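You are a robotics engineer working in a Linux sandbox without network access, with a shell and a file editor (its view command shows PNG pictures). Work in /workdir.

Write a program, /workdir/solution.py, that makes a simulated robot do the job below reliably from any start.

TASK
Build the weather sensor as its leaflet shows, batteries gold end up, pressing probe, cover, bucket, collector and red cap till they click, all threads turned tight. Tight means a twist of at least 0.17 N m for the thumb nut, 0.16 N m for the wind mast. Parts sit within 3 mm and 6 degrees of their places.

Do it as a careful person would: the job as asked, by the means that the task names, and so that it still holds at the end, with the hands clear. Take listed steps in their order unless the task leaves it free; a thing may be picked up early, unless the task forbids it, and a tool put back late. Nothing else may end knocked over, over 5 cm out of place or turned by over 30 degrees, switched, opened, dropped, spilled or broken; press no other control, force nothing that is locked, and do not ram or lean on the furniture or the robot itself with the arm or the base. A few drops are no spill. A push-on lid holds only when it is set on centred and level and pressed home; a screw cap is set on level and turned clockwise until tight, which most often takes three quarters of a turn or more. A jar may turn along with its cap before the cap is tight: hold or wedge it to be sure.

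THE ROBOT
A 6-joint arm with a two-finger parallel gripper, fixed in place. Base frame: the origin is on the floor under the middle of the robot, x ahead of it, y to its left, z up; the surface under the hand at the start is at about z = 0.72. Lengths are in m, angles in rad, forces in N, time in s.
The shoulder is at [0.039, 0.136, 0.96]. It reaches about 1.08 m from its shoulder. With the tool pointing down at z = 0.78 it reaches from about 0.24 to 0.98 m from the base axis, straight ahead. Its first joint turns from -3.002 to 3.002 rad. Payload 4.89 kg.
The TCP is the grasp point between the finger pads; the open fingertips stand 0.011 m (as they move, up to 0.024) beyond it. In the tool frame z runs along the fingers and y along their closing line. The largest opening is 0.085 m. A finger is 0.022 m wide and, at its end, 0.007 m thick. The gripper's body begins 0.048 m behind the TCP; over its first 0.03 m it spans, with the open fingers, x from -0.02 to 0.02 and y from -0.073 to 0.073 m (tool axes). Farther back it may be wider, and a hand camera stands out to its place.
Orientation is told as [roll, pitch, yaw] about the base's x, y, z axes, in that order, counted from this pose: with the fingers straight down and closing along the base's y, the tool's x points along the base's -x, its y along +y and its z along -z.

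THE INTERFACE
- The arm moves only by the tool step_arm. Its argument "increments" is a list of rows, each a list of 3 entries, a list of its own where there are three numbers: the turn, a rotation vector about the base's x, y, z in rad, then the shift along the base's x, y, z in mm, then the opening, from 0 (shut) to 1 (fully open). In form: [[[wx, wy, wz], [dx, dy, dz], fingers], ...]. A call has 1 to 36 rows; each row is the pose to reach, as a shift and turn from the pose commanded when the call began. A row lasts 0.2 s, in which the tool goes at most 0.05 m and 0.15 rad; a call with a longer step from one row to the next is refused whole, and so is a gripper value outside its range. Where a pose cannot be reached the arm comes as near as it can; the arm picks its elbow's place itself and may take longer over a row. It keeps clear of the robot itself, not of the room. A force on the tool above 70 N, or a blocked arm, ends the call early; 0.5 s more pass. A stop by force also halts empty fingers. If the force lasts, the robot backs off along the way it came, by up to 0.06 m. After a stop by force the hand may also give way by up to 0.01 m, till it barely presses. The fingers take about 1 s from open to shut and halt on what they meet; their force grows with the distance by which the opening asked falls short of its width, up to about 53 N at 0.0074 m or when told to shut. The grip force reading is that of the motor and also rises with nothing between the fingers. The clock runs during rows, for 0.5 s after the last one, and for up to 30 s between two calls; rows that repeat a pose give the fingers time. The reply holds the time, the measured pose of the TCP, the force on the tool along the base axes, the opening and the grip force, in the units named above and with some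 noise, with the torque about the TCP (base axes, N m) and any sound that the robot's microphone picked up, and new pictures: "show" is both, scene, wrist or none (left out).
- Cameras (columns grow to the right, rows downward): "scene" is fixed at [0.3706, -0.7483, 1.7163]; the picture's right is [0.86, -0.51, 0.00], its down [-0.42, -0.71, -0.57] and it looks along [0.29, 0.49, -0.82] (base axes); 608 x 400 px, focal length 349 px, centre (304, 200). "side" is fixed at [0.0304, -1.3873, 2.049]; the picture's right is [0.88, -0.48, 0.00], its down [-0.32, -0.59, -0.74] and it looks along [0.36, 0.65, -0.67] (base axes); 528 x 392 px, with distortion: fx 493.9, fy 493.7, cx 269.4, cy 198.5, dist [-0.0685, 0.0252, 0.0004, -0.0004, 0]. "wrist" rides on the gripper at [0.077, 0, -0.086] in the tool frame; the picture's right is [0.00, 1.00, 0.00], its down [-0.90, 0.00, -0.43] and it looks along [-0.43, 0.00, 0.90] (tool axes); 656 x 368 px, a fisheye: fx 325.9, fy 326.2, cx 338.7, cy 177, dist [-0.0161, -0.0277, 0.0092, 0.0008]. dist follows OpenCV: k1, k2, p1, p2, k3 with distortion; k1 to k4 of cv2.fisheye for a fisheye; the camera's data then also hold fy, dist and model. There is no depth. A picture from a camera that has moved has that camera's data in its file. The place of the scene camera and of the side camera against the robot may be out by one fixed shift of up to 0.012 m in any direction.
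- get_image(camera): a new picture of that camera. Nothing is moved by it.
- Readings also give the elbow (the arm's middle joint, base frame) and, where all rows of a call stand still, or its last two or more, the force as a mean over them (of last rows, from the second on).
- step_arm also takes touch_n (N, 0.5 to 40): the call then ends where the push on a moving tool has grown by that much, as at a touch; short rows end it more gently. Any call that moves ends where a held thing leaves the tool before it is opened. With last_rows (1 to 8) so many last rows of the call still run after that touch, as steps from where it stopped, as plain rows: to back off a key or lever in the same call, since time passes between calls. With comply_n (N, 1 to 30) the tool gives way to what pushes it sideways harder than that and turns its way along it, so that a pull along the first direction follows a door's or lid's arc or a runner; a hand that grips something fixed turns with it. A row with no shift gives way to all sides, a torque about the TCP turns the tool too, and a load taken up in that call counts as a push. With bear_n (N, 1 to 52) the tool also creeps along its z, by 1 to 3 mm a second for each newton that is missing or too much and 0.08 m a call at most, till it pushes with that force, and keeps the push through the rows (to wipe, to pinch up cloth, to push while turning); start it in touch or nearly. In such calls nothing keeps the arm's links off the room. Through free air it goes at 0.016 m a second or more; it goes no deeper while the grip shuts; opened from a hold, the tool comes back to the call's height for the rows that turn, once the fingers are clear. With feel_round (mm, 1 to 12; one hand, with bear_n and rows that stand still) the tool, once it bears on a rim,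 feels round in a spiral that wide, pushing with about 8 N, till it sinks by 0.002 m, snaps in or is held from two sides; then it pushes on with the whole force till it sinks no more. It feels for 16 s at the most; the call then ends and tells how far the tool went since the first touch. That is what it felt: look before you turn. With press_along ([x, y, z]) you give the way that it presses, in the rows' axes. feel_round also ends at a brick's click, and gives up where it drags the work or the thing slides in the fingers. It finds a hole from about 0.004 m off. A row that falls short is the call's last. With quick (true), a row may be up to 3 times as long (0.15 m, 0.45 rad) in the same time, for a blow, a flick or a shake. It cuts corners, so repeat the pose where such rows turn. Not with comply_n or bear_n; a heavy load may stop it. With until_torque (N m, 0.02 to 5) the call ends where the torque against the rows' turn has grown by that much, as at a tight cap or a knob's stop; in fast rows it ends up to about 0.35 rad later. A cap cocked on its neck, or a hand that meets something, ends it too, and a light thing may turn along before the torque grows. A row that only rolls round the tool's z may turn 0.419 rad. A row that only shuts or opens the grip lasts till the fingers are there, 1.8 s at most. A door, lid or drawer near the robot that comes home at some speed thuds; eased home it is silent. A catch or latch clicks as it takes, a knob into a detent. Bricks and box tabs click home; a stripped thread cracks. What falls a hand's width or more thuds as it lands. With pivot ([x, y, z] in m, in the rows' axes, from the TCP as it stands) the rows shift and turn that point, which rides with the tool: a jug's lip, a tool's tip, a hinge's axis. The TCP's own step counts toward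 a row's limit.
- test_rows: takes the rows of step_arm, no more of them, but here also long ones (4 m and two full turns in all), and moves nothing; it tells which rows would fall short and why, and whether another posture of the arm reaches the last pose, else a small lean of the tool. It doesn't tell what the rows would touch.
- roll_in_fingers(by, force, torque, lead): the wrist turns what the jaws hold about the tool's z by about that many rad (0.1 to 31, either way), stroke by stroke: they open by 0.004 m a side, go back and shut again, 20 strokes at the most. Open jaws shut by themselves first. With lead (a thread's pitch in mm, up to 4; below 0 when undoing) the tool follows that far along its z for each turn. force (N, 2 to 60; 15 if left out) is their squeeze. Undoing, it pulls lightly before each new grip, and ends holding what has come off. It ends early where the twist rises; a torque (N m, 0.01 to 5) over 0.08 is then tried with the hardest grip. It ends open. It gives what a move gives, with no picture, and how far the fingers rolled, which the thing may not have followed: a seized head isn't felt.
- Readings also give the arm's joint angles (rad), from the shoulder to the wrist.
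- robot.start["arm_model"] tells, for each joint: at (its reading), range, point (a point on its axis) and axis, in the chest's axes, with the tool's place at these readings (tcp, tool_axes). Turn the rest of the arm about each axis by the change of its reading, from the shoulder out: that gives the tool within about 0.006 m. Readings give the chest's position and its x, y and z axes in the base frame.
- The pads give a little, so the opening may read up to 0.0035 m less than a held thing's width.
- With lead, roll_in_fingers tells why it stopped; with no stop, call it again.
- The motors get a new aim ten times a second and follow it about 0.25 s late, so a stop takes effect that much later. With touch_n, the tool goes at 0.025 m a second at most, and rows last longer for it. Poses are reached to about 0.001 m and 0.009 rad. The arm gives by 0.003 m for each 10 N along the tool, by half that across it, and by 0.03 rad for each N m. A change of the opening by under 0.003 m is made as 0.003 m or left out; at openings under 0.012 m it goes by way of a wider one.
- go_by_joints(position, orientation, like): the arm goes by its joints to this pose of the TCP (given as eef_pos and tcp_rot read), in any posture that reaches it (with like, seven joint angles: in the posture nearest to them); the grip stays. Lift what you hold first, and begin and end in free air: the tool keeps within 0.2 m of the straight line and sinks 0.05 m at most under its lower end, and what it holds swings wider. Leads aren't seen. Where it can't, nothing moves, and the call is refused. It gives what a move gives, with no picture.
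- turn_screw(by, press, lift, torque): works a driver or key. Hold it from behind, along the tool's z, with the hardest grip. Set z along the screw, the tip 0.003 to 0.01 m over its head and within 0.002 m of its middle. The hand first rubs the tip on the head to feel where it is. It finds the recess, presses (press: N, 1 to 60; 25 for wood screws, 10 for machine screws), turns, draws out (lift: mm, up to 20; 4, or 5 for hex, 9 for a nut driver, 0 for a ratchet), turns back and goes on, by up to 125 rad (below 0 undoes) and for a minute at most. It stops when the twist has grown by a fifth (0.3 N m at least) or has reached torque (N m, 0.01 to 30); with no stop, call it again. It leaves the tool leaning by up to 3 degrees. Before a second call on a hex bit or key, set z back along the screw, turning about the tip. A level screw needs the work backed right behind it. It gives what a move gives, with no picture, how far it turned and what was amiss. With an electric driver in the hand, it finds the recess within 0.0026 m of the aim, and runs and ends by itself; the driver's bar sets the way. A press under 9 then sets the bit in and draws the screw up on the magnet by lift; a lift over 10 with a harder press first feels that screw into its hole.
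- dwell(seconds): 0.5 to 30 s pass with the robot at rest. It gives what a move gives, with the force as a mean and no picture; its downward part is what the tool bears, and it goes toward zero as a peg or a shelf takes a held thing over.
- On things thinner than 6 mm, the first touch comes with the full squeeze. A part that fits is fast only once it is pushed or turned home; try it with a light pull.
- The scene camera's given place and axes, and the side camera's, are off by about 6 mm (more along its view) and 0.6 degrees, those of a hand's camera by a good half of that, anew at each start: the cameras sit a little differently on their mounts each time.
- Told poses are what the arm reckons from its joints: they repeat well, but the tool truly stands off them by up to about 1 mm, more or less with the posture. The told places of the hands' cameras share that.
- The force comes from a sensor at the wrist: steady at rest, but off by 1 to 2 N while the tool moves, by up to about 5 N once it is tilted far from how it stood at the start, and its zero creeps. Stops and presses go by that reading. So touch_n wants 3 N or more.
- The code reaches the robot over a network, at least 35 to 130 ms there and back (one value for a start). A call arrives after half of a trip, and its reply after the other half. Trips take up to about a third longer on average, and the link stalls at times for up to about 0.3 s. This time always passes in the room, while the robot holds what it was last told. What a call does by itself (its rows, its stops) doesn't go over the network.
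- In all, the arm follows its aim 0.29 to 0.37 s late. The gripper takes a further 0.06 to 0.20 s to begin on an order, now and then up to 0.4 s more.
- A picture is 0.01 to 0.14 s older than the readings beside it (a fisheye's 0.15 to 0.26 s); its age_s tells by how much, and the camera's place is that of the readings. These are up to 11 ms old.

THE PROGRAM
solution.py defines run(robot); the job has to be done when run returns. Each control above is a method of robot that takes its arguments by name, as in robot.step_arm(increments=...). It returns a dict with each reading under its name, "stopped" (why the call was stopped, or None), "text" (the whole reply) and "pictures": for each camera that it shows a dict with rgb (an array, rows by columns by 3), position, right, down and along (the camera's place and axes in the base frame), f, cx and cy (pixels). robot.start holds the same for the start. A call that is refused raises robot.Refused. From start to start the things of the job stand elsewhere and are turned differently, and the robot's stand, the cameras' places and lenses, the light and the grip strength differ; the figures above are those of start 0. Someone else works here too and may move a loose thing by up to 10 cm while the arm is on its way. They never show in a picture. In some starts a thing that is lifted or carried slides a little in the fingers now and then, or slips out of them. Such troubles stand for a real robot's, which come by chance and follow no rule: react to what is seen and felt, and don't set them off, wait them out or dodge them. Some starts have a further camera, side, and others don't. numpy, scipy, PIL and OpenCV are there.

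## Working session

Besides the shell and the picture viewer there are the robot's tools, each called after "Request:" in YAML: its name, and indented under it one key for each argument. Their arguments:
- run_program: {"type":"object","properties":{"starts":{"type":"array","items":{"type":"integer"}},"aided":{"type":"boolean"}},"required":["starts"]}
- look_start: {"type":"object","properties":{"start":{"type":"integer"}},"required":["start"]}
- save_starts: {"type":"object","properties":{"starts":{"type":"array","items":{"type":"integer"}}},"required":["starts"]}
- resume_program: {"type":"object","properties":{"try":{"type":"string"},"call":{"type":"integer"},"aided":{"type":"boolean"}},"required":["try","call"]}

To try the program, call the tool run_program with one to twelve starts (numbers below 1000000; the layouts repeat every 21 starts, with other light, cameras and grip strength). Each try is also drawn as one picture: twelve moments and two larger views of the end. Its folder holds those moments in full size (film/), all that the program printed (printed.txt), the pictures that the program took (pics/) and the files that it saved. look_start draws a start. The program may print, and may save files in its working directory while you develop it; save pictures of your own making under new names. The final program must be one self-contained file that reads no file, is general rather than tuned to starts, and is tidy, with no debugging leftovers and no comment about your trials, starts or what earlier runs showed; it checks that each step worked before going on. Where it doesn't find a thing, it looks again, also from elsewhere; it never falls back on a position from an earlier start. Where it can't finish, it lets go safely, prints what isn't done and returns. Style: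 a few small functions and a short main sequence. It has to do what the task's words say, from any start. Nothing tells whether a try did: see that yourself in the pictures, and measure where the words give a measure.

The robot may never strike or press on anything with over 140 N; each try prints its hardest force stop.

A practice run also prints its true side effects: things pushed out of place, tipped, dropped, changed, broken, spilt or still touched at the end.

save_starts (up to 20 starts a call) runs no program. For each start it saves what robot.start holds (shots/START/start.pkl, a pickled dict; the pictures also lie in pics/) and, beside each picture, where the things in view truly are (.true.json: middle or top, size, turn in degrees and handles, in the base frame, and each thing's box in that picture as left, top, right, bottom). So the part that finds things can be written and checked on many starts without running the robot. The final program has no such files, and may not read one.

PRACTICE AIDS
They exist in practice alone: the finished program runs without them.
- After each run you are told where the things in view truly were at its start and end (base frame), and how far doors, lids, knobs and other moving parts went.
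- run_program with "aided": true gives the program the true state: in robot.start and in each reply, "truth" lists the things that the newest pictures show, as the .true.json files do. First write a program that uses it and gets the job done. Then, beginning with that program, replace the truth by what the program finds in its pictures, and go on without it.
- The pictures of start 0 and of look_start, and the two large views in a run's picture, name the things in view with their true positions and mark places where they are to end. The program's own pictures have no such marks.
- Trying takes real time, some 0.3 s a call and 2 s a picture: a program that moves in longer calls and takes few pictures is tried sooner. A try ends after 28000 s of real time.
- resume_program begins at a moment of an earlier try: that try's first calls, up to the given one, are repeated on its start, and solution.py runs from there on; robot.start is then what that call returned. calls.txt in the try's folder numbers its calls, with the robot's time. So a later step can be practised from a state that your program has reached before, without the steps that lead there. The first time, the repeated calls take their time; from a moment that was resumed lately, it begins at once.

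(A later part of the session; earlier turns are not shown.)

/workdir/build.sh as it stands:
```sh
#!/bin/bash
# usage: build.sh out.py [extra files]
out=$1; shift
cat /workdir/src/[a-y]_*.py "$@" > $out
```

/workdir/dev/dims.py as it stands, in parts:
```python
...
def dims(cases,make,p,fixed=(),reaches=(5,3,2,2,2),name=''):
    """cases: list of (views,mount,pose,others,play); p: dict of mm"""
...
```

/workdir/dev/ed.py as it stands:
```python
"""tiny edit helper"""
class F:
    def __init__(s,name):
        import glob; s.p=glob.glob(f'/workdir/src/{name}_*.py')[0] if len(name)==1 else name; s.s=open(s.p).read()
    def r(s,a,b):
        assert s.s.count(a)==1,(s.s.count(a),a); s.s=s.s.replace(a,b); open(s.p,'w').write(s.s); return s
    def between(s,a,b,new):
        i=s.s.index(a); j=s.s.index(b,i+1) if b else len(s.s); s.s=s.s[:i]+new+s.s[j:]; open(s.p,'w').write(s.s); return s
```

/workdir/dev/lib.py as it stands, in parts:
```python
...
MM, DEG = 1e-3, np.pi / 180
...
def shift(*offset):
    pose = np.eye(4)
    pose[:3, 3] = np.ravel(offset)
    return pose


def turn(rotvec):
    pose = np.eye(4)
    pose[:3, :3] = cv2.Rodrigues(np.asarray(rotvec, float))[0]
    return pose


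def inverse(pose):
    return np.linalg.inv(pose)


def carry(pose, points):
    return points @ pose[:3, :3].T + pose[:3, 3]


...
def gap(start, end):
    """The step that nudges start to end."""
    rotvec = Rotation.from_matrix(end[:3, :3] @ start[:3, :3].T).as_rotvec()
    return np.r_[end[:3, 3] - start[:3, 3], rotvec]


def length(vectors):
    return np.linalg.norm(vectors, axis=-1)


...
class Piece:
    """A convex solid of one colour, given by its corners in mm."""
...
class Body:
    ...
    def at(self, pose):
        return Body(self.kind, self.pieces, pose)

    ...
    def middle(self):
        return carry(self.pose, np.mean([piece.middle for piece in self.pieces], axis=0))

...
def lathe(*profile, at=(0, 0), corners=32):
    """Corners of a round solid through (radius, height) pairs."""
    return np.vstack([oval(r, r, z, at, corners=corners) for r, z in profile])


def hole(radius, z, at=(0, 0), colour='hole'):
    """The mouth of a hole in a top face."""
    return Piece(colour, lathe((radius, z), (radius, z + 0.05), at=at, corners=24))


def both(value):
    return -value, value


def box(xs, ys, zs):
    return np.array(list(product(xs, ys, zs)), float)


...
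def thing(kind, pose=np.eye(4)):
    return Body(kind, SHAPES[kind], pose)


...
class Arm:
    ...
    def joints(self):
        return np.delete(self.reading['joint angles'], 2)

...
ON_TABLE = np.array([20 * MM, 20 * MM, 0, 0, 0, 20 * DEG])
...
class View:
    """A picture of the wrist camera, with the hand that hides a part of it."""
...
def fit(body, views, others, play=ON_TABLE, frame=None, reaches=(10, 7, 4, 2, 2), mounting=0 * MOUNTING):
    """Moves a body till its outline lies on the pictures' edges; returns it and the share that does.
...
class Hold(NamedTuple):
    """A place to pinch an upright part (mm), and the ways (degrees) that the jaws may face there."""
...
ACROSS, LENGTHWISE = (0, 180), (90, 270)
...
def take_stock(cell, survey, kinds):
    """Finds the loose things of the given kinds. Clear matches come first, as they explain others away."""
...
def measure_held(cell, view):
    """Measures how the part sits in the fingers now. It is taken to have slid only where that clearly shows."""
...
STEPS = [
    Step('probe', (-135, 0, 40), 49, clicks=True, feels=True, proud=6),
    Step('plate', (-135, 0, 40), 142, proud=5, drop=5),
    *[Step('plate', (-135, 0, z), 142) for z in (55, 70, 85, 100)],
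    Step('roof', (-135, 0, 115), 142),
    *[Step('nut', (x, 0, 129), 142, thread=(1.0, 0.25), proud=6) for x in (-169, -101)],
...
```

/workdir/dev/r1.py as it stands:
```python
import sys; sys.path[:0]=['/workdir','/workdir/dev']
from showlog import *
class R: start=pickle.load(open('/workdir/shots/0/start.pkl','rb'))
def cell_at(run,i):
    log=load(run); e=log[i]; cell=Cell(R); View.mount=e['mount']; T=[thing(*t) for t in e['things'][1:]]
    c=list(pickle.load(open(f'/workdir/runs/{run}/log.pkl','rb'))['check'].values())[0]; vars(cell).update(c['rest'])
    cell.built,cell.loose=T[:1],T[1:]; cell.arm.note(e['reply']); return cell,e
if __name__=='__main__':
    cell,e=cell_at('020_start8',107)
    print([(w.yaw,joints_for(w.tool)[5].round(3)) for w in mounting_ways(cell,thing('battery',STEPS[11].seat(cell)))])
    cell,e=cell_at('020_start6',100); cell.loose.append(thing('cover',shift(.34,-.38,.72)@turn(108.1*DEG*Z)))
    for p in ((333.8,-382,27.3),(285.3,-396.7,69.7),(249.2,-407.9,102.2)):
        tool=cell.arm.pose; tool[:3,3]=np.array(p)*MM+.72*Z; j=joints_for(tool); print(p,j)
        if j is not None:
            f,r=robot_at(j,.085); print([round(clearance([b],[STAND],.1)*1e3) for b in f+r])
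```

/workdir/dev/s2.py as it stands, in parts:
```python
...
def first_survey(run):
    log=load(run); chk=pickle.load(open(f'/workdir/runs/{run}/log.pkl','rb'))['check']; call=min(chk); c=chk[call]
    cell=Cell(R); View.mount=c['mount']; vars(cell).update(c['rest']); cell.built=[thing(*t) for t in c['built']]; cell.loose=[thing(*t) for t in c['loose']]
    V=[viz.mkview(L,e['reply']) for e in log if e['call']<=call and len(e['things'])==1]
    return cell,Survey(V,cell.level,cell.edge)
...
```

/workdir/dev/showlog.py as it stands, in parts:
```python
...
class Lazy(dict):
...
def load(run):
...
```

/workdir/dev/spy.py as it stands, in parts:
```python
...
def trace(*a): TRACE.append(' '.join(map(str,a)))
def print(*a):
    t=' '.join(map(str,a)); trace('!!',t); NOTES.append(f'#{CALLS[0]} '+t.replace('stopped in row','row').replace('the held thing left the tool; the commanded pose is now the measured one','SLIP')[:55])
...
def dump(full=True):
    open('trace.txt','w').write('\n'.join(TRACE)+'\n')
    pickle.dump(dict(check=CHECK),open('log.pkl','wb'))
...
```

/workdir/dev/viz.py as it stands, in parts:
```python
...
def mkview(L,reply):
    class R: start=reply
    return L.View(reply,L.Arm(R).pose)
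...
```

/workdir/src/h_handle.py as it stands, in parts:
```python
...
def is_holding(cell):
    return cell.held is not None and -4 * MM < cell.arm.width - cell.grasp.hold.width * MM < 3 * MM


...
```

View /workdir/v/b.png

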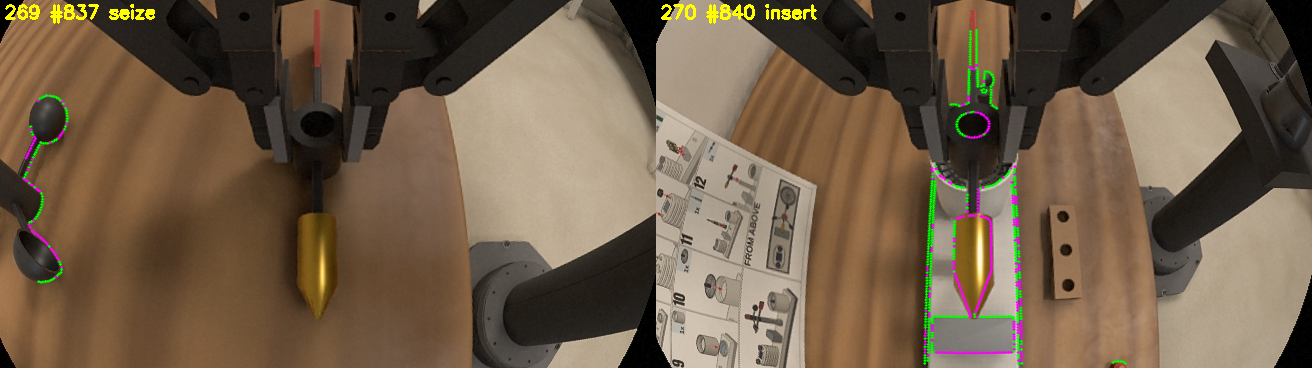

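```bash
cd /workdir/dev; cat dimfit.py | head -60; head -40 dims.py
```

```text
import sys; sys.path[:0]=['/workdir','/workdir/src']
from a_geometry import *
import cam as K
PAL=dict(wood=(140,100,62),white=(190,186,175),grey=(105,107,108),black=(40,38,36),hole=(20,18,16),green=(40,90,45),yellow=(200,160,35),gold=(175,145,60),red=(160,40,30),blue=(50,105,160),navy=(35,40,65),steel=(150,148,142),bronze=(130,100,58),block=(145,108,75))
FEAT=np.array([[.2,.2,.2],[.7,-.7,0],[0,.7,-.7]])
class V:
    def __init__(s,c):
        s.c=c; s.told=np.eye(4); s.told[:3,:3]=Rotation.from_matrix(K.axes(c).T).as_matrix(); s.told[:3,3]=c['position']
        s.feat=c['rgb'].astype(np.float32)@FEAT.T.astype(np.float32)
        s.i=dict(c); s.i.update(position=np.zeros(3),right=X,down=Y,along=Z)
        m=np.ones(c['rgb'].shape[:2],np.uint8)
        for poly in ([(100,368),(125,300),(190,290),(205,255),(225,222),(262,222),(262,250),(245,300),(240,368)],[(590,368),(590,300),(510,290),(490,255),(470,222),(435,222),(435,250),(450,300),(455,368)]):
            cv2.fillPoly(m,[np.array(poly)],0)
        cv2.fillPoly(m,[np.array([(40,368),(50,290),(150,270),(180,220),(235,220),(235,368)])],0)
        m[355:]=0; m[:4]=0; m[:,:60]=0; m[:,600:]=0
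        s.ok=m
    def pix(s,T,P): return K.project(s.i,carry(inverse(T),P))
    def rays(s,T,uv): return K.rays(s.i,uv)@T[:3,:3].T
def outline(v,T,body,others=(),sp=2.5):
    o=carry(inverse(body.pose),T[:3,3]); S=[]
    for k,p in enumerate(body.pieces):
        w=unit(p.middle-o); a=unit(np.cross(w,[.3,.5,.81])); b=np.cross(w,a); d=p.points-o
        flat=np.c_[d@a,d@b]/(d@w)[:,None]
        h=cv2.convexHull((flat*1000).astype(np.float32),returnPoints=False).ravel(); h2=np.roll(h,-1)
        L=np.linalg.norm(unit(d[h])-unit(d[h2]),axis=1)*326; cum=np.r_[0,np.cumsum(L)]
        t=np.arange(sp/2,cum[-1],sp); i=np.searchsorted(cum,t)-1; f=(t-cum[i])/L[i]
        S.append(np.c_[np.full(len(t),k),h[i],h2[i],f])
    S=np.vstack(S); off=np.r_[0,np.cumsum([len(p.points) for p in body.pieces])]; k=S[:,0].astype(int)
    i,j,f=S[:,1].astype(int)+off[k],S[:,2].astype(int)+off[k],S[:,3:]
    A=np.vstack([p.points for p in body.pieces]); P=carry(body.pose,A[i]*(1-f)+A[j]*f); Q=P+1e-4*unit((A[j]-A[i])@body.pose[:3,:3].T)
    uv=v.pix(T,P); t=unit(v.pix(T,Q)-uv); n=np.c_[t[:,1],-t[:,0]]
    mid=v.pix(T,carry(body.pose,np.array([p.middle for p in body.pieces])))[k]
    for kk in set(k):
        m=k==kk
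        if np.sum(np.sign(np.sum(n[m]*(uv-mid)[m],1)))<0: n[m]*=-1
    B=[body,*others]; col=np.array([p.colour for b in B for p in b.pieces]+['wood'])
    _,ins=first_hit(T[:3,3],v.rays(T,uv-.4*n),B); _,out=first_hit(T[:3,3],v.rays(T,uv+.4*n),B);_,out2=first_hit(T[:3,3],v.rays(T,uv+2.5*n),B)
    x,y=np.clip(uv[:,0],0,655).astype(int),np.clip(uv[:,1],0,367).astype(int)
    good=(ins==k)&(col[ins]!=col[out])&(col[out]==col[out2])&(v.ok[y,x]>0)
    con=np.array([PAL[a] for a in col[ins]],float)-np.array([PAL[a] for a in col[out]],float)
    return i[good],j[good],f[good],uv[good],n[good],unit(con@FEAT.T)[good],k[good]
def edges(v,uv,n,con,reach):
    s=np.arange(-reach-2,reach+2.01,.5); at=(uv[:,None]+s[None,:,None]*n[:,None]).astype(np.float32)
    pr=np.einsum('nsc,nc->ns',cv2.remap(v.feat,at[...,0],at[...,1],cv2.INTER_LINEAR),con)
    g=pr[:,:-5]+pr[:,1:-4]-pr[:,5:]-pr[:,4:-1]; sc=(s[:-5]+s[5:])/2
    b=np.argmax((g*np.exp(-.5*(sc/reach)**2))[:,1:-1],1)+1; r=np.arange(len(b))
    l,m,h=g[r,b-1],g[r,b],g[r,b+1]; ok=(m>=l)&(m>=h)&(m>8)
    return sc[b]+.25*(h-l)/np.maximum(2*m-l-h,1e-6)*ok,ok
def fit(views,make,par,free,mount=np.eye(4),reaches=(8,5,3,2,2,2),verbose=True,prior=None):
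    """make(par)->(pieces,pose); par dict in mm/deg; c0..c5 mount correction"""
    par=dict(par)
    for q in range(6): par.setdefault(f'c{q}',0.)
    def M(p): return mount@nudge(np.eye(4),np.array([p['c0']*MM,p['c1']*MM,p['c2']*MM,*np.radians([p['c3'],p['c4'],p['c5']])]))
    def world(p): pcs,pose=make(p); return carry(pose,np.vstack([x.points for x in pcs]))
    p0=dict(par)
    for reach in reaches:
        body=Body('x',*make(par)); O=[]
        for v in views:
            i,j,f,uv,n,con,k=outline(v,v.told@M(par),body)
            if len(i)==0: continue
"""fit shape parameters with the library's own outline code"""
import sys; sys.path[:0]=['/workdir','/workdir/dev']
import lib as L, cam as K, viz, showlog
from lib import *
def dims(cases,make,p,fixed=(),reaches=(5,3,2,2,2),name=''):
    """cases: list of (views,mount,pose,others,play); p: dict of mm"""
    p=dict(p); keys=[k for k in p if k not in fixed]; poses=[c[2] for c in cases]
    for reach in reaches:
        rows=[];rs=[]; base=make(p); var=[make({**p,k:p[k]+.05}) for k in keys]
        A=np.vstack([x.points for x in base]); D=[(np.vstack([x.points for x in v])-A)/.05 for v in var]
        for ci,(views,mount,_,others,play) in enumerate(cases):
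            View.mount=mount; body=Body('x',base,poses[ci])
            for v in views:
                P,uv,n,st=outline(v,body,others)
                if not len(P): continue
                d=edge_offsets(v,uv,n,st,reach); ok=np.isfinite(d); P,uv,n,d=P[ok],uv[ok],n[ok],d[ok]
                loc=carry(inverse(body.pose),P); dist=np.linalg.norm(loc[:,None]-A[None],axis=2); i=dist.argmin(1)
                far=unit(loc-A[i]); cosv=np.einsum('nk,nmk->nm',far,unit(A[None]-loc[:,None])); j=np.argmax(cosv-dist*1e-3,1); r_=np.arange(len(i))
                f=(dist[r_,i]/(dist[r_,i]+dist[r_,j]+1e-12))[:,None]
                g=lambda dP: np.sum((v.pixels(P+dP*1e-2)-uv)*n,1)*1e2
                J=np.zeros((len(P),len(keys)+6*len(cases)))
                for k,Dk in enumerate(D): J[:,k]=g((Dk[i]*(1-f)+Dk[j]*f)@body.pose[:3,:3].T)
                for k in range(3):
                    J[:,len(keys)+6*ci+k]=g(np.eye(3)[k]*play[k]*np.ones_like(P)*.1)*10; J[:,len(keys)+6*ci+3+k]=g(np.cross(np.eye(3)[k]*play[3+k]*.1,P-body.pose[:3,3]))*10
                rows.append(J); rs.append(d)
        J=np.vstack(rows); r=np.concatenate(rs); x=np.zeros(J.shape[1]); W=np.diag([.1]*len(keys)+[1]*6*len(cases))
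        for _ in range(8):
            w=1/(1+((J@x-r)/(.25*reach))**2)**2; x=np.linalg.solve((J.T*w)@J+W,(J.T*w)@r)
        for k,dx in zip(keys,x): p[k]+=dx
        poses=[nudge(q,x[len(keys)+6*i:][:6]*cases[i][4]) for i,q in enumerate(poses)]
    print(name,'n',len(r),'mad',np.median(abs(J@x-r)).round(2),'in',np.mean(abs(J@x-r)<1).round(2),{k:round(float(v),2) for k,v in p.items()})
    return p,poses
def case(e,kind,play=None,which=None):
    v=viz.mkview(L,e['reply']); View.mount=e['mount']; T=[thing(*t) for t in e['things']]
    if e['held'] and e['held'][0]==kind: return [v],e['mount'],v.tool@e['held'][1],T,np.array([2*MM,2*MM,.1*MM,0,0,2*DEG]) if play is None else play
    b=min([t for t in T if t.kind==kind],key=lambda t:length(t.middle-v.tool[:3,3]))
    return [v],e['mount'],b.pose,[t for t in T if t is not b],ON_TABLE*.2 if play is None else play
def draw(cases,poses,pieces,**k):
    out=[]
    for c,q in zip(cases,poses):
```

```bash
cd /workdir/dev; cat > d5.py <<'E'
"""collects on-table close views of some kinds"""
from r1 import *
import glob,os
C={}
for f in sorted(glob.glob('/workdir/runs/02[04]_*')+glob.glob('/workdir/runs/023_*')):
    run=os.path.basename(f); log=load(run)
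    for i,e in enumerate(log[:-1]):
        if e['tag'].startswith('look<seize') and log[i+1]['held'] and log[i-1]['tag'].startswith('look<approach'):
            kind,rel=log[i+1]['held']
            if kind in('vane','cap','bucket','probe','battery','rotor','mast') and len(C.setdefault(kind,[]))<36 and sum(c[0]==run for c in C[kind])<2:
                tool=viz.mkview(L,e['reply']).tool
                C[kind].append((run,i,[{**x['reply'],'pictures':{'wrist':dict(x['reply']['pictures']['wrist'])},'truth':None} for x in(log[i-1],e)],e['mount'],tool@rel,e['things']))
pickle.dump(C,open('/workdir/v/close.pkl','wb')); print({k:len(v) for k,v in C.items()})
E
timeout 500 python d5.py; cat > d6.py <<'E'
from dims import *
import pickle
from showlog import Lazy
C=pickle.load(open('/workdir/v/close.pkl','rb'))
def cases(kind,which=(0,1)):
    out=[]
    for run,i,R,mount,pose,T in C[kind]:
        for j in which:
            r=dict(R[j]); r['pictures']={'wrist':Lazy(r['pictures']['wrist'])}
            T_=[thing(*t) for t in T[1:]]; b=thing(kind,pose)
            out.append(([viz.mkview(L,r)],mount,pose,[t for t in T_ if length(t.middle-b.middle)<.2],np.array([2*MM,2*MM,.2*MM,0,0,2*DEG])))
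    return out
def vane(p):
    return [Piece('black',lathe((p['r'],0),(p['r'],p['h']))),hole(p['hole'],p['h']),
      Piece('black',box((-p['n0'],p['t0']),both(p['aw']),(p['zc']-p['ah'],p['zc']+p['ah']))),
      Piece('yellow',carry(shift(0,0,p['zc'])@turn(90*DEG*Y),lathe((p['nr'],-p['n0']),(p['nr'],-p['n1']),(0.5,-p['n2'])))),
      Piece('red',box([p['t0']],both(p['tw']),(9.4,15.4)),box((56,p['t2']),both(p['tw']),(0.7,p['th'])))]
def cap(p): return [Piece('red',lathe((p['r'],0),(p['r'],p['h1']),(p['r2'],p['h'])))]
def bucket(p): return [Piece('blue',box(both(p['a']),both(p['b']),(0,p['f']))),Piece('blue',box(both(1),both(p['b']),(p['f'],p['w']))),*[Piece('blue',box(both(p['a']),ys,(p['f'],p['e'])),box([0],ys,[p['h']])) for ys in((-p['b'],2-p['b']),(p['b']-2,p['b']))]]
def probe(p): return [Piece('yellow',lathe((p['r0'],0),(p['r'],1.7),(p['r'],p['h1']))),Piece('bronze',lathe((p['r2'],p['h1']),(p['r2'],p['h']-2),(p['r2']-1.8,p['h'])))]
def battery(p): return [Piece('green',lathe((6,0),(p['r'],1.8),(p['r'],p['h1']))),Piece('gold',lathe((p['r2'],p['h1']),(p['r2'],p['h']))),hole(p['r2'],p['h'],colour='grey')]
P=dict(vane=dict(r=10.9,h=25.4,hole=6.2,n0=34.5,n1=52.4,n2=68.5,nr=6.6,zc=12.4,ah=3.4,aw=2,t0=42,tw=1.5,t2=83.6,th=24.1),cap=dict(r=8.8,h1=13,r2=3.9,h=18.2),bucket=dict(a=26,b=11,f=8,w=26,e=15.1,h=27.1),probe=dict(r0=6.6,r=7.9,h1=34.2,r2=6.6,h=54.4),battery=dict(r=7,h1=36.4,r2=7.1,h=47.9))
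if __name__=='__main__':
  for k in sys.argv[1:]:
    cs=cases(k); print(k,len(cs),P[k]); p,poses=dims(cs,globals()[k],P[k],name=k); pickle.dump((p,poses),open(f'/workdir/v/dim_{k}.pkl','wb'))
E
timeout 400 python d6.py vane cap bucket probe battery; sed -n '40,60p' dims.py
```

```text
{'probe': 36, 'battery': 36, 'bucket': 36, 'mast': 36, 'vane': 23, 'rotor': 23, 'cap': 28}
vane 46 {'r': 10.9, 'h': 25.4, 'hole': 6.2, 'n0': 34.5, 'n1': 52.4, 'n2': 68.5, 'nr': 6.6, 'zc': 12.4, 'ah': 3.4, 'aw': 2, 't0': 42, 'tw': 1.5, 't2': 83.6, 'th': 24.1}
vane n 9168 mad 0.16 in 0.99 {'r': 10.87, 'h': 25.99, 'hole': 6.43, 'n0': 33.98, 'n1': 52.47, 'n2': 69.76, 'nr': 6.84, 'zc': 13.53, 'ah': 3.9, 'aw': 1.97, 't0': 41.63, 'tw': 1.5, 't2': 83.71, 'th': 24.66}
cap 56 {'r': 8.8, 'h1': 13, 'r2': 3.9, 'h': 18.2}
cap n 2022 mad 0.14 in 0.99 {'r': 8.93, 'h1': 13.72, 'r2': 4.24, 'h': 18.67}
bucket 72 {'a': 26, 'b': 11, 'f': 8, 'w': 26, 'e': 15.1, 'h': 27.1}
bucket n 7419 mad 0.1 in 1.0 {'a': 25.87, 'b': 10.83, 'f': 7.97, 'w': 25.6, 'e': 14.82, 'h': 26.78}
probe 72 {'r0': 6.6, 'r': 7.9, 'h1': 34.2, 'r2': 6.6, 'h': 54.4}
probe n 3606 mad 0.14 in 0.99 {'r0': 6.45, 'r': 7.98, 'h1': 34.17, 'r2': 6.46, 'h': 54.68}
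battery 72 {'r': 7, 'h1': 36.4, 'r2': 7.1, 'h': 47.9}
battery n 4426 mad 0.17 in 0.99 {'r': 6.4, 'h1': 37.46, 'r2': 7.19, 'h': 48.57}
    for c,q in zip(cases,poses):
        View.mount=c[1]; out.append(viz.overlay(L,c[0][0],[Body('x',pieces,q)],c[3],**{**dict(w=130,h=130,s=2.4),**k}))
    return out
```

```bash
cd /workdir; cat > dev/m11.py <<'E'
"""replays seize and measure_held for some kinds"""
from r1 import *
import glob,os,types
out={k:[] for k in sys.argv[1:]}
for f in sorted(glob.glob('/workdir/runs/02[04]_*')):
    run=os.path.basename(f); log=load(run)
    for i,e in enumerate(log[:-1]):
        n=log[i+1]
        if e['tag'].startswith('look<seize') and n['held'] and n['held'][0] in out and n['tag'].startswith('look<insert'):
            kind,rel=n['held']; View.mount=e['mount']; a,v,w=[viz.mkview(L,x['reply']) for x in(log[i-1],e,n)]; T=[thing(*t) for t in e['things']]
            part,_=fit(thing(kind,v.tool@rel),[a],T); part,q=fit(part,[v],T,.15*ON_TABLE,reaches=(6,4,2,2))
            cell=types.SimpleNamespace(held=part.at(inverse(v.tool)@part.pose),things=[thing(*t) for t in n['things']]); old=cell.held.pose
            L.check_grip=lambda c:None; measure_held(cell,w); g=gap(old,cell.held.pose)
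            out[kind].append((q,g[0]*1e3,g[2]*1e3,g[4]/DEG))
for k,v in out.items():
    v=np.array(v); big=v[length(v[:,1:3])>1]; print(k,len(v),'q',v[:,0].mean().round(2),'moved>1mm',len(big),big[:,1:].round(1).tolist()[:12])
E
cd dev; timeout 280 python m11.py vane cap bucket battery > ../v/m11a.txt; cd ..; PYTHONPATH=dev python - <<'E'
from ed import F
F('b').between("    'vane': [","    'rotor': [","""    'vane': [Piece('black', lathe((10.9, 0), (10.9, 26))), hole(6.4, 26),
             Piece('black', box((-34, 41.7), both(2), (9.3, 17.2))),
             Piece('yellow', carry(shift(0, 0, 13.3) @ turn(90 * DEG * Y),
                                   lathe((6.85, -34), (6.85, -52.5), (0.5, -69.8)))),
             Piece('red', box([41.7], both(1.5), (10, 16)), box((56, 83.7), both(1.5), (1.3, 24.7)))],
""").r("lathe((8.8, 0), (8.8, 13), (3.9, 18.2))","lathe((8.9, 0), (8.9, 13.7), (4.2, 18.7))").between("    'bucket': [","    'collector': [","""    'bucket': [Piece('blue', box(both(25.9), both(10.9), (0, 8))), Piece('blue', box(both(1), both(10.9), (8, 25.6))),
               *[Piece('blue', box(both(25.9), ys, (8, 14.8)), box([0], ys, [26.8]))
                 for ys in ((-10.9, -9), (9, 10.9))]],
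""").between("    'battery': [","    'cover': [","""    'battery': [Piece('green', lathe((6, 0), (6.8, 1.8), (6.8, 37.4))),
                Piece('gold', lathe((7.1, 37.4), (7.1, 48.5))), hole(7.1, 48.5, colour='grey')],
""")
F('f').r('Hold(28, 21.8, LENGTHWISE','Hold(29, 21.8, LENGTHWISE')
E
./build.sh dev/lib.py; cd dev; timeout 280 python m11.py vane cap bucket battery > ../v/m11b.txt; cat ../v/m11a.txt; echo; cat ../v/m11b.txt
```

```text
vane 19 q 0.55 moved>1mm 6 [[1.9, -1.1, 3.3], [1.3, -0.5, 2.7], [1.7, -1.3, 3.6], [1.1, -0.5, 2.6], [2.0, -1.2, 3.5], [2.7, -3.8, 0.4]]
cap 18 q 0.44 moved>1mm 9 [[0.2, -1.1, 0.6], [1.2, -2.0, 1.2], [0.7, -1.7, 1.2], [1.0, -1.7, 0.9], [1.1, -2.0, 0.8], [1.1, -1.6, 0.7], [1.0, -1.5, 1.8], [0.6, -1.1, 0.8], [0.7, -1.2, 0.9]]
bucket 18 q 0.72 moved>1mm 2 [[-0.7, 1.1, -0.7], [-0.5, 1.1, -0.3]]
battery 57 q 0.49 moved>1mm 6 [[1.4, -1.0, 1.0], [1.1, -0.8, 1.0], [1.1, -0.7, 1.0], [1.2, -0.5, 1.3], [0.8, -0.7, 0.6], [1.2, -0.7, 1.1]]

vane 19 q 0.7 moved>1mm 0 []
cap 18 q 0.61 moved>1mm 0 []
bucket 18 q 0.72 moved>1mm 0 []
battery 57 q 0.52 moved>1mm 5 [[1.3, -1.3, 0.3], [0.6, -0.8, 0.2], [0.9, -1.2, 0.1], [0.8, -0.8, 0.3], [0.7, -1.0, 0.1]]
```

```bash
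cd /workdir/dev; (timeout 500 python m11.py probe mast rotor guard > ../v/m11a.txt & timeout 500 python m11.py nut cover collector roof > ../v/m11b.txt; wait); cat ../v/m11a.txt ../v/m11b.txt; cd ..; python - <<'E'
import re,glob,collections,numpy as np
F=collections.defaultdict(list); feel=collections.Counter(); bad=collections.Counter()
for f in sorted(glob.glob('runs/02[04]*/trace.txt')):
    kind=None
    for l in open(f):
        if m:=re.match(r'== \d+ (\w+)',l): kind=m[1]
        if 'feel_round' in l: feel[kind]+=1
        if m:=re.match(r'   foot (\w+) (.*)',l):
            if m[1]=='True': F[kind].append(eval(m[2]))
            elif not('start78' in f and kind=='plate'): bad[kind]+=1
for k,v in F.items():
    v=np.array(v); print(k,len(v),'feels',feel[k],'failed',bad[k],'xy max',np.hypot(v[:,0],v[:,1]).max().round(1),'z',np.percentile(v[:,2],[0,50,100]).round(1))
E
```

```text
probe 20 q 0.52 moved>1mm 0 []
mast 18 q 0.83 moved>1mm 0 []
rotor 18 q 0.58 moved>1mm 3 [[1.0, -1.0, 0.9], [1.2, -1.1, 0.6], [0.9, -1.1, 1.1]]
guard 18 q 0.81 moved>1mm 0 []
nut 38 q 0.66 moved>1mm 2 [[-0.8, 0.9, -0.9], [-1.7, -0.9, -0.9]]
cover 18 q 0.61 moved>1mm 2 [[-0.4, 7.0, 0.8], [-0.1, 6.0, 1.0]]
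collector 18 q 0.88 moved>1mm 0 []
roof 19 q 0.75 moved>1mm 0 []
probe 20 feels 20 failed 0 xy max 1.8 z [2.6 4.8 7. ]
plate 96 feels 37 failed 1 xy max 1.8 z [-2.7 -0.2  5.5]
roof 19 feels 5 failed 0 xy max 1.5 z [-0.6 -0.4  1.2]
nut 38 feels 0 failed 0 xy max 1.3 z [4.1 5.9 7.8]
battery 57 feels 0 failed 0 xy max 0.9 z [-0.4  0.   1.7]
cover 18 feels 11 failed 3 xy max 1.3 z [0.6 1.2 3. ]
bucket 18 feels 0 failed 0 xy max 0.9 z [0.2 1.1 2.8]
collector 18 feels 0 failed 0 xy max 0.7 z [0.8 1.2 2.7]
guard 18 feels 0 failed 0 xy max 0.9 z [-1.4 -1.   0.7]
mast 18 feels 0 failed 0 xy max 1.5 z [5.8 6.  7.8]
vane 18 feels 10 failed 4 xy max 2.7 z [-1.2 -0.7  1.8]
rotor 18 feels 1 failed 0 xy max 1.6 z [-0.9 -0.4  1.4]
cap 18 feels 6 failed 0 xy max 2.8 z [0.  1.4 3. ]
```

```bash
cd /workdir; python - <<'E'
import re,glob,collections,numpy as np
for f in sorted(glob.glob('runs/02[0134]*/trace.txt')+glob.glob('runs/019*/trace.txt')):
    kind=None; o=[]
    for l in open(f):
        if m:=re.match(r'== (\d+) (\w+)',l): kind=m[2]+m[1]
        if m:=re.match(r'   foot False (.*)',l):
            if not('start78' in f and 'plate' in kind): o.append(f'{kind}{eval(m[1])[:3]}')
    if o: print(f[5:-10],*o[:6])
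E
```

```text
019_start12 cover12[-1.2, 0.3, 8.3] cover12[-0.9, 0.7, 8.2] cover12[-0.9, 0.4, 8.0] cover12[-0.3, 0.5, 8.1] cover12[-0.7, 0.6, 11.1] cover12[-0.8, 0.3, 11.4]
020_start6 plate4[2.3, -2.0, 57.0]
021_start35 plate4[0.8, 0.8, 9.0] plate4[-0.0, 1.5, 9.1] plate4[-0.3, 1.6, 9.2] plate4[-0.5, 1.4, 9.3]
024_start66 cover12[0.2, -1.4, 3.3] cover12[1.1, -1.5, 3.1] cover12[0.4, -1.6, 3.2] vane17[-0.4, 4.3, 4.9] vane17[-0.3, 3.4, 4.8] vane17[0.7, 4.9, 4.7]
```

```bash
cd /workdir; PYTHONPATH=dev python - <<'E'
from ed import F
F('i').r("    proud: float = 1.0   # How high","    proud: float = 5.0   # How high").r("clicks=True, feels=True, proud=6)","clicks=True, feels=True, proud=8)").r("142, proud=5, drop=5)","142, proud=8, drop=5)").r("thread=(1.0, 0.25), proud=6)","thread=(1.0, 0.25), proud=10)").r("thread=(1.5, 0.22), proud=6)","thread=(1.5, 0.22), proud=10)").r("249, clicks=True)","249, clicks=True, proud=3)").r("""    arm = cell.arm
    home = (step.proud + 2) * MM
""","""    arm, home = cell.arm, step.proud * MM
""")
F('f').r("""    return 6 * (lean + abs(grasp.tool[2, 1])) + 0.25 * abs(joints[5]) + 5 * max(0, 0.4 - joints[2])
""","""    return (6 * (lean + abs(grasp.tool[2, 1])) + 0.25 * abs(joints[5]) + 5 * max(0, 0.4 - joints[2])
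            + 1.5 * (not grasp.hold.mounts))
""")
F('h').r("""part.at(inverse(view.tool) @ part.pose), grasp, None
""","""part.at(inverse(view.tool) @ part.pose), grasp, None
    if not is_holding(cell):
        cell.barred.append(tool)
""")
E
grep -n -e 'matches battery' -e 'inspected battery' -e '^== [0-9] ' runs/024_start78/trace.txt | sed "s/[(']//g" | cut -c1-130 | head -32; for s in 64 66 70 73 75 76 77 79 80; do sed -n '1,/== 0 probe/p' runs/024_start$s/trace.txt | python -c "
import sys,re
o={}
for l in sys.stdin:
    m=re.match(r'  matches (\w+) (.*)',l)
    if m:
        k=m[1]; n=dict(plate=6,nut=2,battery=3).get(k,1); v=[x[1] for x in eval(m[2])]
        if k not in o: o[k]=(v[:n][-1],v[n:n+1])
print($s,' '.join(f'{k[:4]} {a}'+(f'/{b[0]}' if b else '') for k,(a,b) in o.items() if a<1.0))"; done
```

```text
18:  matches battery [, 0.73, 741, -590, 1), , 0.61, 833, -472, 1), , -0.09, 754, -618, 0), , -0.11, 772, -589, 0), , -0.23, 729, 
22:  matches battery [, 0.73, 741, -590, 1), , 0.61, 833, -472, 1), , -0.09, 754, -618, 0), , -0.11, 772, -589, 0), , -0.23, 729, 
24:== 0 probe at call 56 real 401s cpu 68s rss 460
90:== 1 plate at call 126 real 586s cpu 81s rss 460
179:  matches battery [, 0.69, 741, -590, 1), , 0.67, 833, -472, 1), , -0.09, 806, -464, 0), , -0.09, 750, -619, 0), , -0.09, 863,
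182:  matches battery [, 0.69, 741, -590, 1), , 0.67, 833, -472, 1), , -0.09, 806, -464, 0), , -0.09, 750, -619, 0), , -0.09, 863,
184:== 1 plate at call 208 real 859s cpu 143s rss 475
280:  matches battery [, 0.7, 833, -471, 1), , 0.67, 742, -591, 1), , 0.61, 467, -480, 1), , -0.05, 843, -501, 0), , -0.1, 765, -5
283:  matches battery [, 0.7, 833, -471, 1), , 0.67, 742, -591, 1), , 0.61, 467, -480, 1), , -0.05, 843, -501, 0), , -0.1, 765, -5
291:  matches battery [, 0.77, 467, -480, 1), , -0.12, 448, -493, 0), , -0.14, 485, -503, 0), , -0.23, 446, -459, 0), , -0.24, 482
292:  inspected battery [467.0, -480.0, 757.0] [0.0, 0.0, 1.0] pic 111 []
293:== 1 plate at call 326 real 1259s cpu 215s rss 475
315:== 2 plate at call 341 real 1293s cpu 216s rss 475
337:== 3 plate at call 356 real 1325s cpu 217s rss 475
355:  matches battery [, 0.73, 741, -590, 1), , 0.69, 467, -481, 1), , 0.65, 833, -472, 1), , -0.04, 770, -601, 0), , -0.08, 747, 
359:  matches battery [, 0.73, 741, -590, 1), , 0.69, 467, -481, 1), , 0.65, 833, -472, 1), , -0.04, 770, -601, 0), , -0.08, 747, 
367:== 3 plate at call 420 real 1529s cpu 287s rss 475
452:  matches battery [, 0.64, 741, -590, 1), , 0.63, 833, -471, 1), , -0.05, 851, -496, 0), , -0.05, 753, -604, 0), , -0.12, 809,
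456:  matches battery [, 0.64, 741, -590, 1), , 0.63, 833, -471, 1), , -0.05, 851, -496, 0), , -0.05, 753, -604, 0), , -0.12, 809,
462:== 3 plate at call 517 real 1825s cpu 356s rss 475
549:  matches battery [, 0.69, 741, -590, 1), , 0.68, 832, -472, 1), , 0.62, 467, -480, 1), , -0.07, 847, -500, 0), , -0.11, 758, 
552:  matches battery [, 0.69, 741, -590, 1), , 0.68, 832, -472, 1), , 0.62, 467, -480, 1), , -0.07, 847, -500, 0), , -0.11, 758, 
556:  matches battery [, 0.77, 467, -480, 1), , -0.11, 448, -495, 0), , -0.14, 484, -504, 0), , -0.21, 446, -459, 0), , -0.23, 482
557:  inspected battery [467.0, -480.0, 757.0] [0.0, 0.0, 1.0] pic 212 []
558:== 3 plate at call 608 real 2163s cpu 421s rss 475
645:  matches battery [, 0.69, 741, -590, 1), , 0.67, 833, -472, 1), , 0.58, 467, -480, 1), , -0.07, 762, -593, 0), , -0.09, 846, 
648:  matches battery [, 0.69, 741, -590, 1), , 0.67, 833, -472, 1), , 0.58, 467, -480, 1), , -0.07, 762, -593, 0), , -0.09, 846, 
652:== 3 plate at call 693 real 2491s cpu 483s rss 475
738:  matches battery [, 0.64, 833, -471, 1), , 0.64, 741, -590, 1), , -0.05, 850, -496, 0), , -0.09, 765, -593, 0), , -0.12, 809,
742:  matches battery [, 0.64, 833, -471, 1), , 0.64, 741, -590, 1), , -0.05, 850, -496, 0), , -0.09, 765, -593, 0), , -0.12, 809,
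748:== 3 plate at call 790 real 2840s cpu 561s rss 475
770:== 4 plate at call 805 real 2869s cpu 562s rss 475
64 batt 0.76/0.05 bloc 0.8/0.03
66 prob 0.97 batt 0.92/-0.04 bloc 0.88/-1.15
70 prob 0.93/0.03 batt 0.92/-1.42 bloc 0.94/-0.15
73 batt 0.78/-0.08 bloc 0.78/-0.04
75 prob 0.86/0.21 batt 0.89/-1.38 bloc 0.88/-0.1
76 prob 0.96 batt 0.89/-1.36 bloc 0.85/-0.16
77 batt 0.79/-0.24 bloc 0.9
79 batt 0.8/-0.0 bloc 0.78/0.1
80 prob 0.96 batt 0.81/-0.12 bloc 0.84/-0.06
```

```bash
cd /workdir; PYTHONPATH=dev python - <<'E'
from ed import F
F('e').r("while len(sure) < count and len(found) < count + 5 and best.max() > 0.05:","while len(sure) < count and len(found) < 4 * count + 2 and best.max() > 0.05:")
E
./build.sh dev/lib.py; cd dev; cat > s4.py <<'E'
from s2 import *
from collections import Counter
for run in sys.argv[1:]:
    cell,S=first_survey(run); old=cell.loose; t=time.process_time(); kinds=['leaflet','block',*[s.kind for s in STEPS]]
    take_stock(cell,S,kinds)
    new=[f'{b.kind}{(b.middle[:2]*1e3).round().astype(int).tolist()}up{b.pose[2,2]:.0f}' for b in cell.loose if not any(o.kind==b.kind and length(o.middle-b.middle)<.004 and o.pose[:3,2]@b.pose[:3,2]>.9 for o in old)]
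    print(run,f'{time.process_time()-t:.0f}s','missing',dict(Counter(kinds)-Counter(b.kind for b in cell.loose)),'changed',new,flush=True)
E
(timeout 570 python s4.py 024_start78 024_start64 024_start66 024_start70 024_start73 020_start0 020_start2 020_start4 020_start5 020_start6 > ../v/a.txt & timeout 570 python s4.py 024_start75 024_start76 024_start77 024_start79 024_start80 020_start8 020_start9 020_start11 020_start18 020_start20 > ../v/b.txt; wait); cat ../v/a.txt ../v/b.txt
```

```text
024_start78 62s missing {} changed ['roof[915, -309]up1', 'plate[997, -151]up1', 'battery[467, -480]up1']
024_start64 62s missing {} changed []
024_start66 58s missing {} changed []
024_start70 61s missing {} changed []
024_start73 61s missing {} changed []
020_start0 65s missing {} changed []
020_start2 64s missing {} changed []
020_start4 58s missing {} changed []
024_start75 61s missing {} changed []
024_start76 49s missing {} changed []
024_start77 62s missing {} changed []
024_start79 60s missing {} changed []
024_start80 59s missing {} changed []
020_start8 63s missing {} changed []
020_start9 53s missing {} changed []
020_start11 61s missing {} changed []
020_start18 60s missing {} changed []
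```

View /workdir/runs/024_start77/film.png

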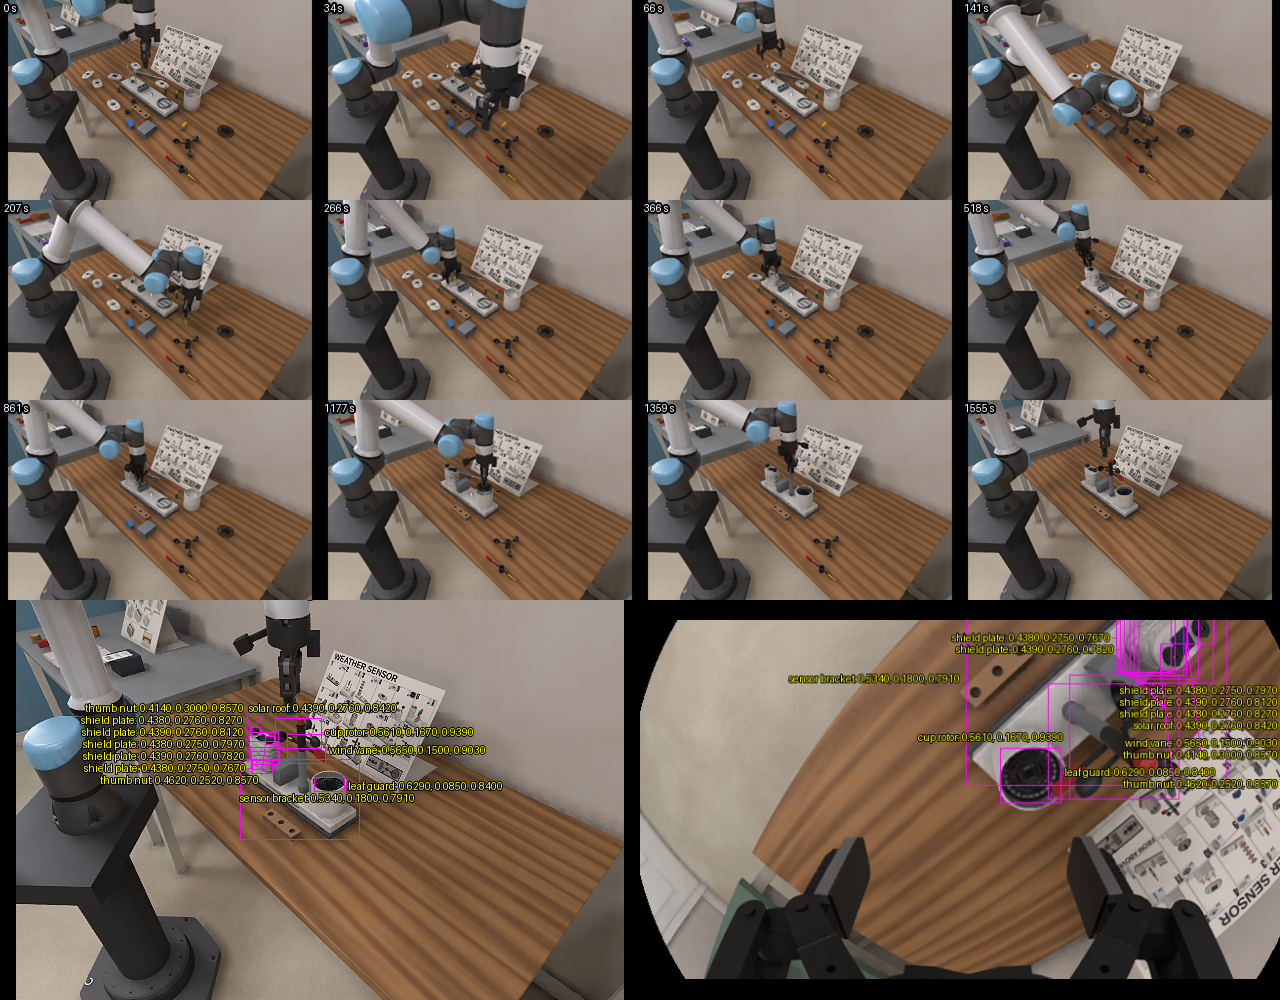

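```bash
cd /workdir; ./build.sh solution.py dev/spy.py; python -c "import ast;ast.parse(open('solution.py').read())"; ls runs/024_start77/film | head -30; grep -h -e roll_in -e 'tighten' runs/024_start7[0-9]/trace.txt | sed 's/.*Tz=/Tz=/' | cut -c1-220 | grep rose | sort | uniq -c | sort -rn | head -8
```

```text
00_0s.png
01_34s.png
02_66s.png
03_141s.png
04_207s.png
05_266s.png
06_366s.png
07_518s.png
08_861s.png
09_1177s.png
10_1359s.png
11_1555s.png
      2 Tz=-0.01 w=35.4 g=0 fingers rolled: 3.997 strokes: 4 stopped: the twist at the wrist rose to the torque asked for
      1 Tz=0.03 w=35.3 g=0 fingers rolled: 3.927 strokes: 4 stopped: the twist at the wrist rose to the torque asked for
      1 Tz=0.03 w=18.5 g=0 fingers rolled: 6.632 strokes: 5 stopped: the twist at the wrist rose to the torque asked for
      1 Tz=0.02 w=36.8 g=0 fingers rolled: 4.049 strokes: 4 stopped: the twist at the wrist rose to the torque asked for
      1 Tz=0.02 w=35.2 g=0 fingers rolled: 6.65 strokes: 5 stopped: the twist at the wrist rose to the torque asked for
      1 Tz=0.02 w=35.2 g=0 fingers rolled: 4.032 strokes: 4 stopped: the twist at the wrist rose to the torque asked for
      1 Tz=0.02 w=18.4 g=0 fingers rolled: 10.996 strokes: 6 stopped: the twist at the wrist rose to the torque asked for
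      1 Tz=0.02 w=18.2 g=0 fingers rolled: 10.559 strokes: 8 stopped: the twist at the wrist rose to the torque asked for
```

```bash
cd /workdir && ls && cat build.sh && wc -l src/*.py solution.py && ls runs | tail -15 && free -m
```

```text
build.sh
cam.py
dev
old
pics
runs
shots
solution.py
src
src_021
start0
survey.py
v
#!/bin/bash
# usage: build.sh out.py [extra files]
out=$1; shift
cat /workdir/src/[a-y]_*.py "$@" > $out
   181 src/a_geometry.py
   139 src/b_shapes.py
   114 src/c_arm.py
   154 src/d_camera.py
   256 src/e_find.py
   383 src/f_plan.py
   135 src/g_look.py
   134 src/h_handle.py
   266 src/i_build.py
  1883 solution.py
  3645 total
023_start47
023_start49
023_start50
023_start55
023_start61
024_start64
024_start66
024_start70
024_start73
024_start75
024_start76
024_start77
024_start78
024_start79
024_start80
               total        used        free      shared  buff/cache   available
Mem:            3984         366        3492          13         381        3618
Swap:              0           0           0
```

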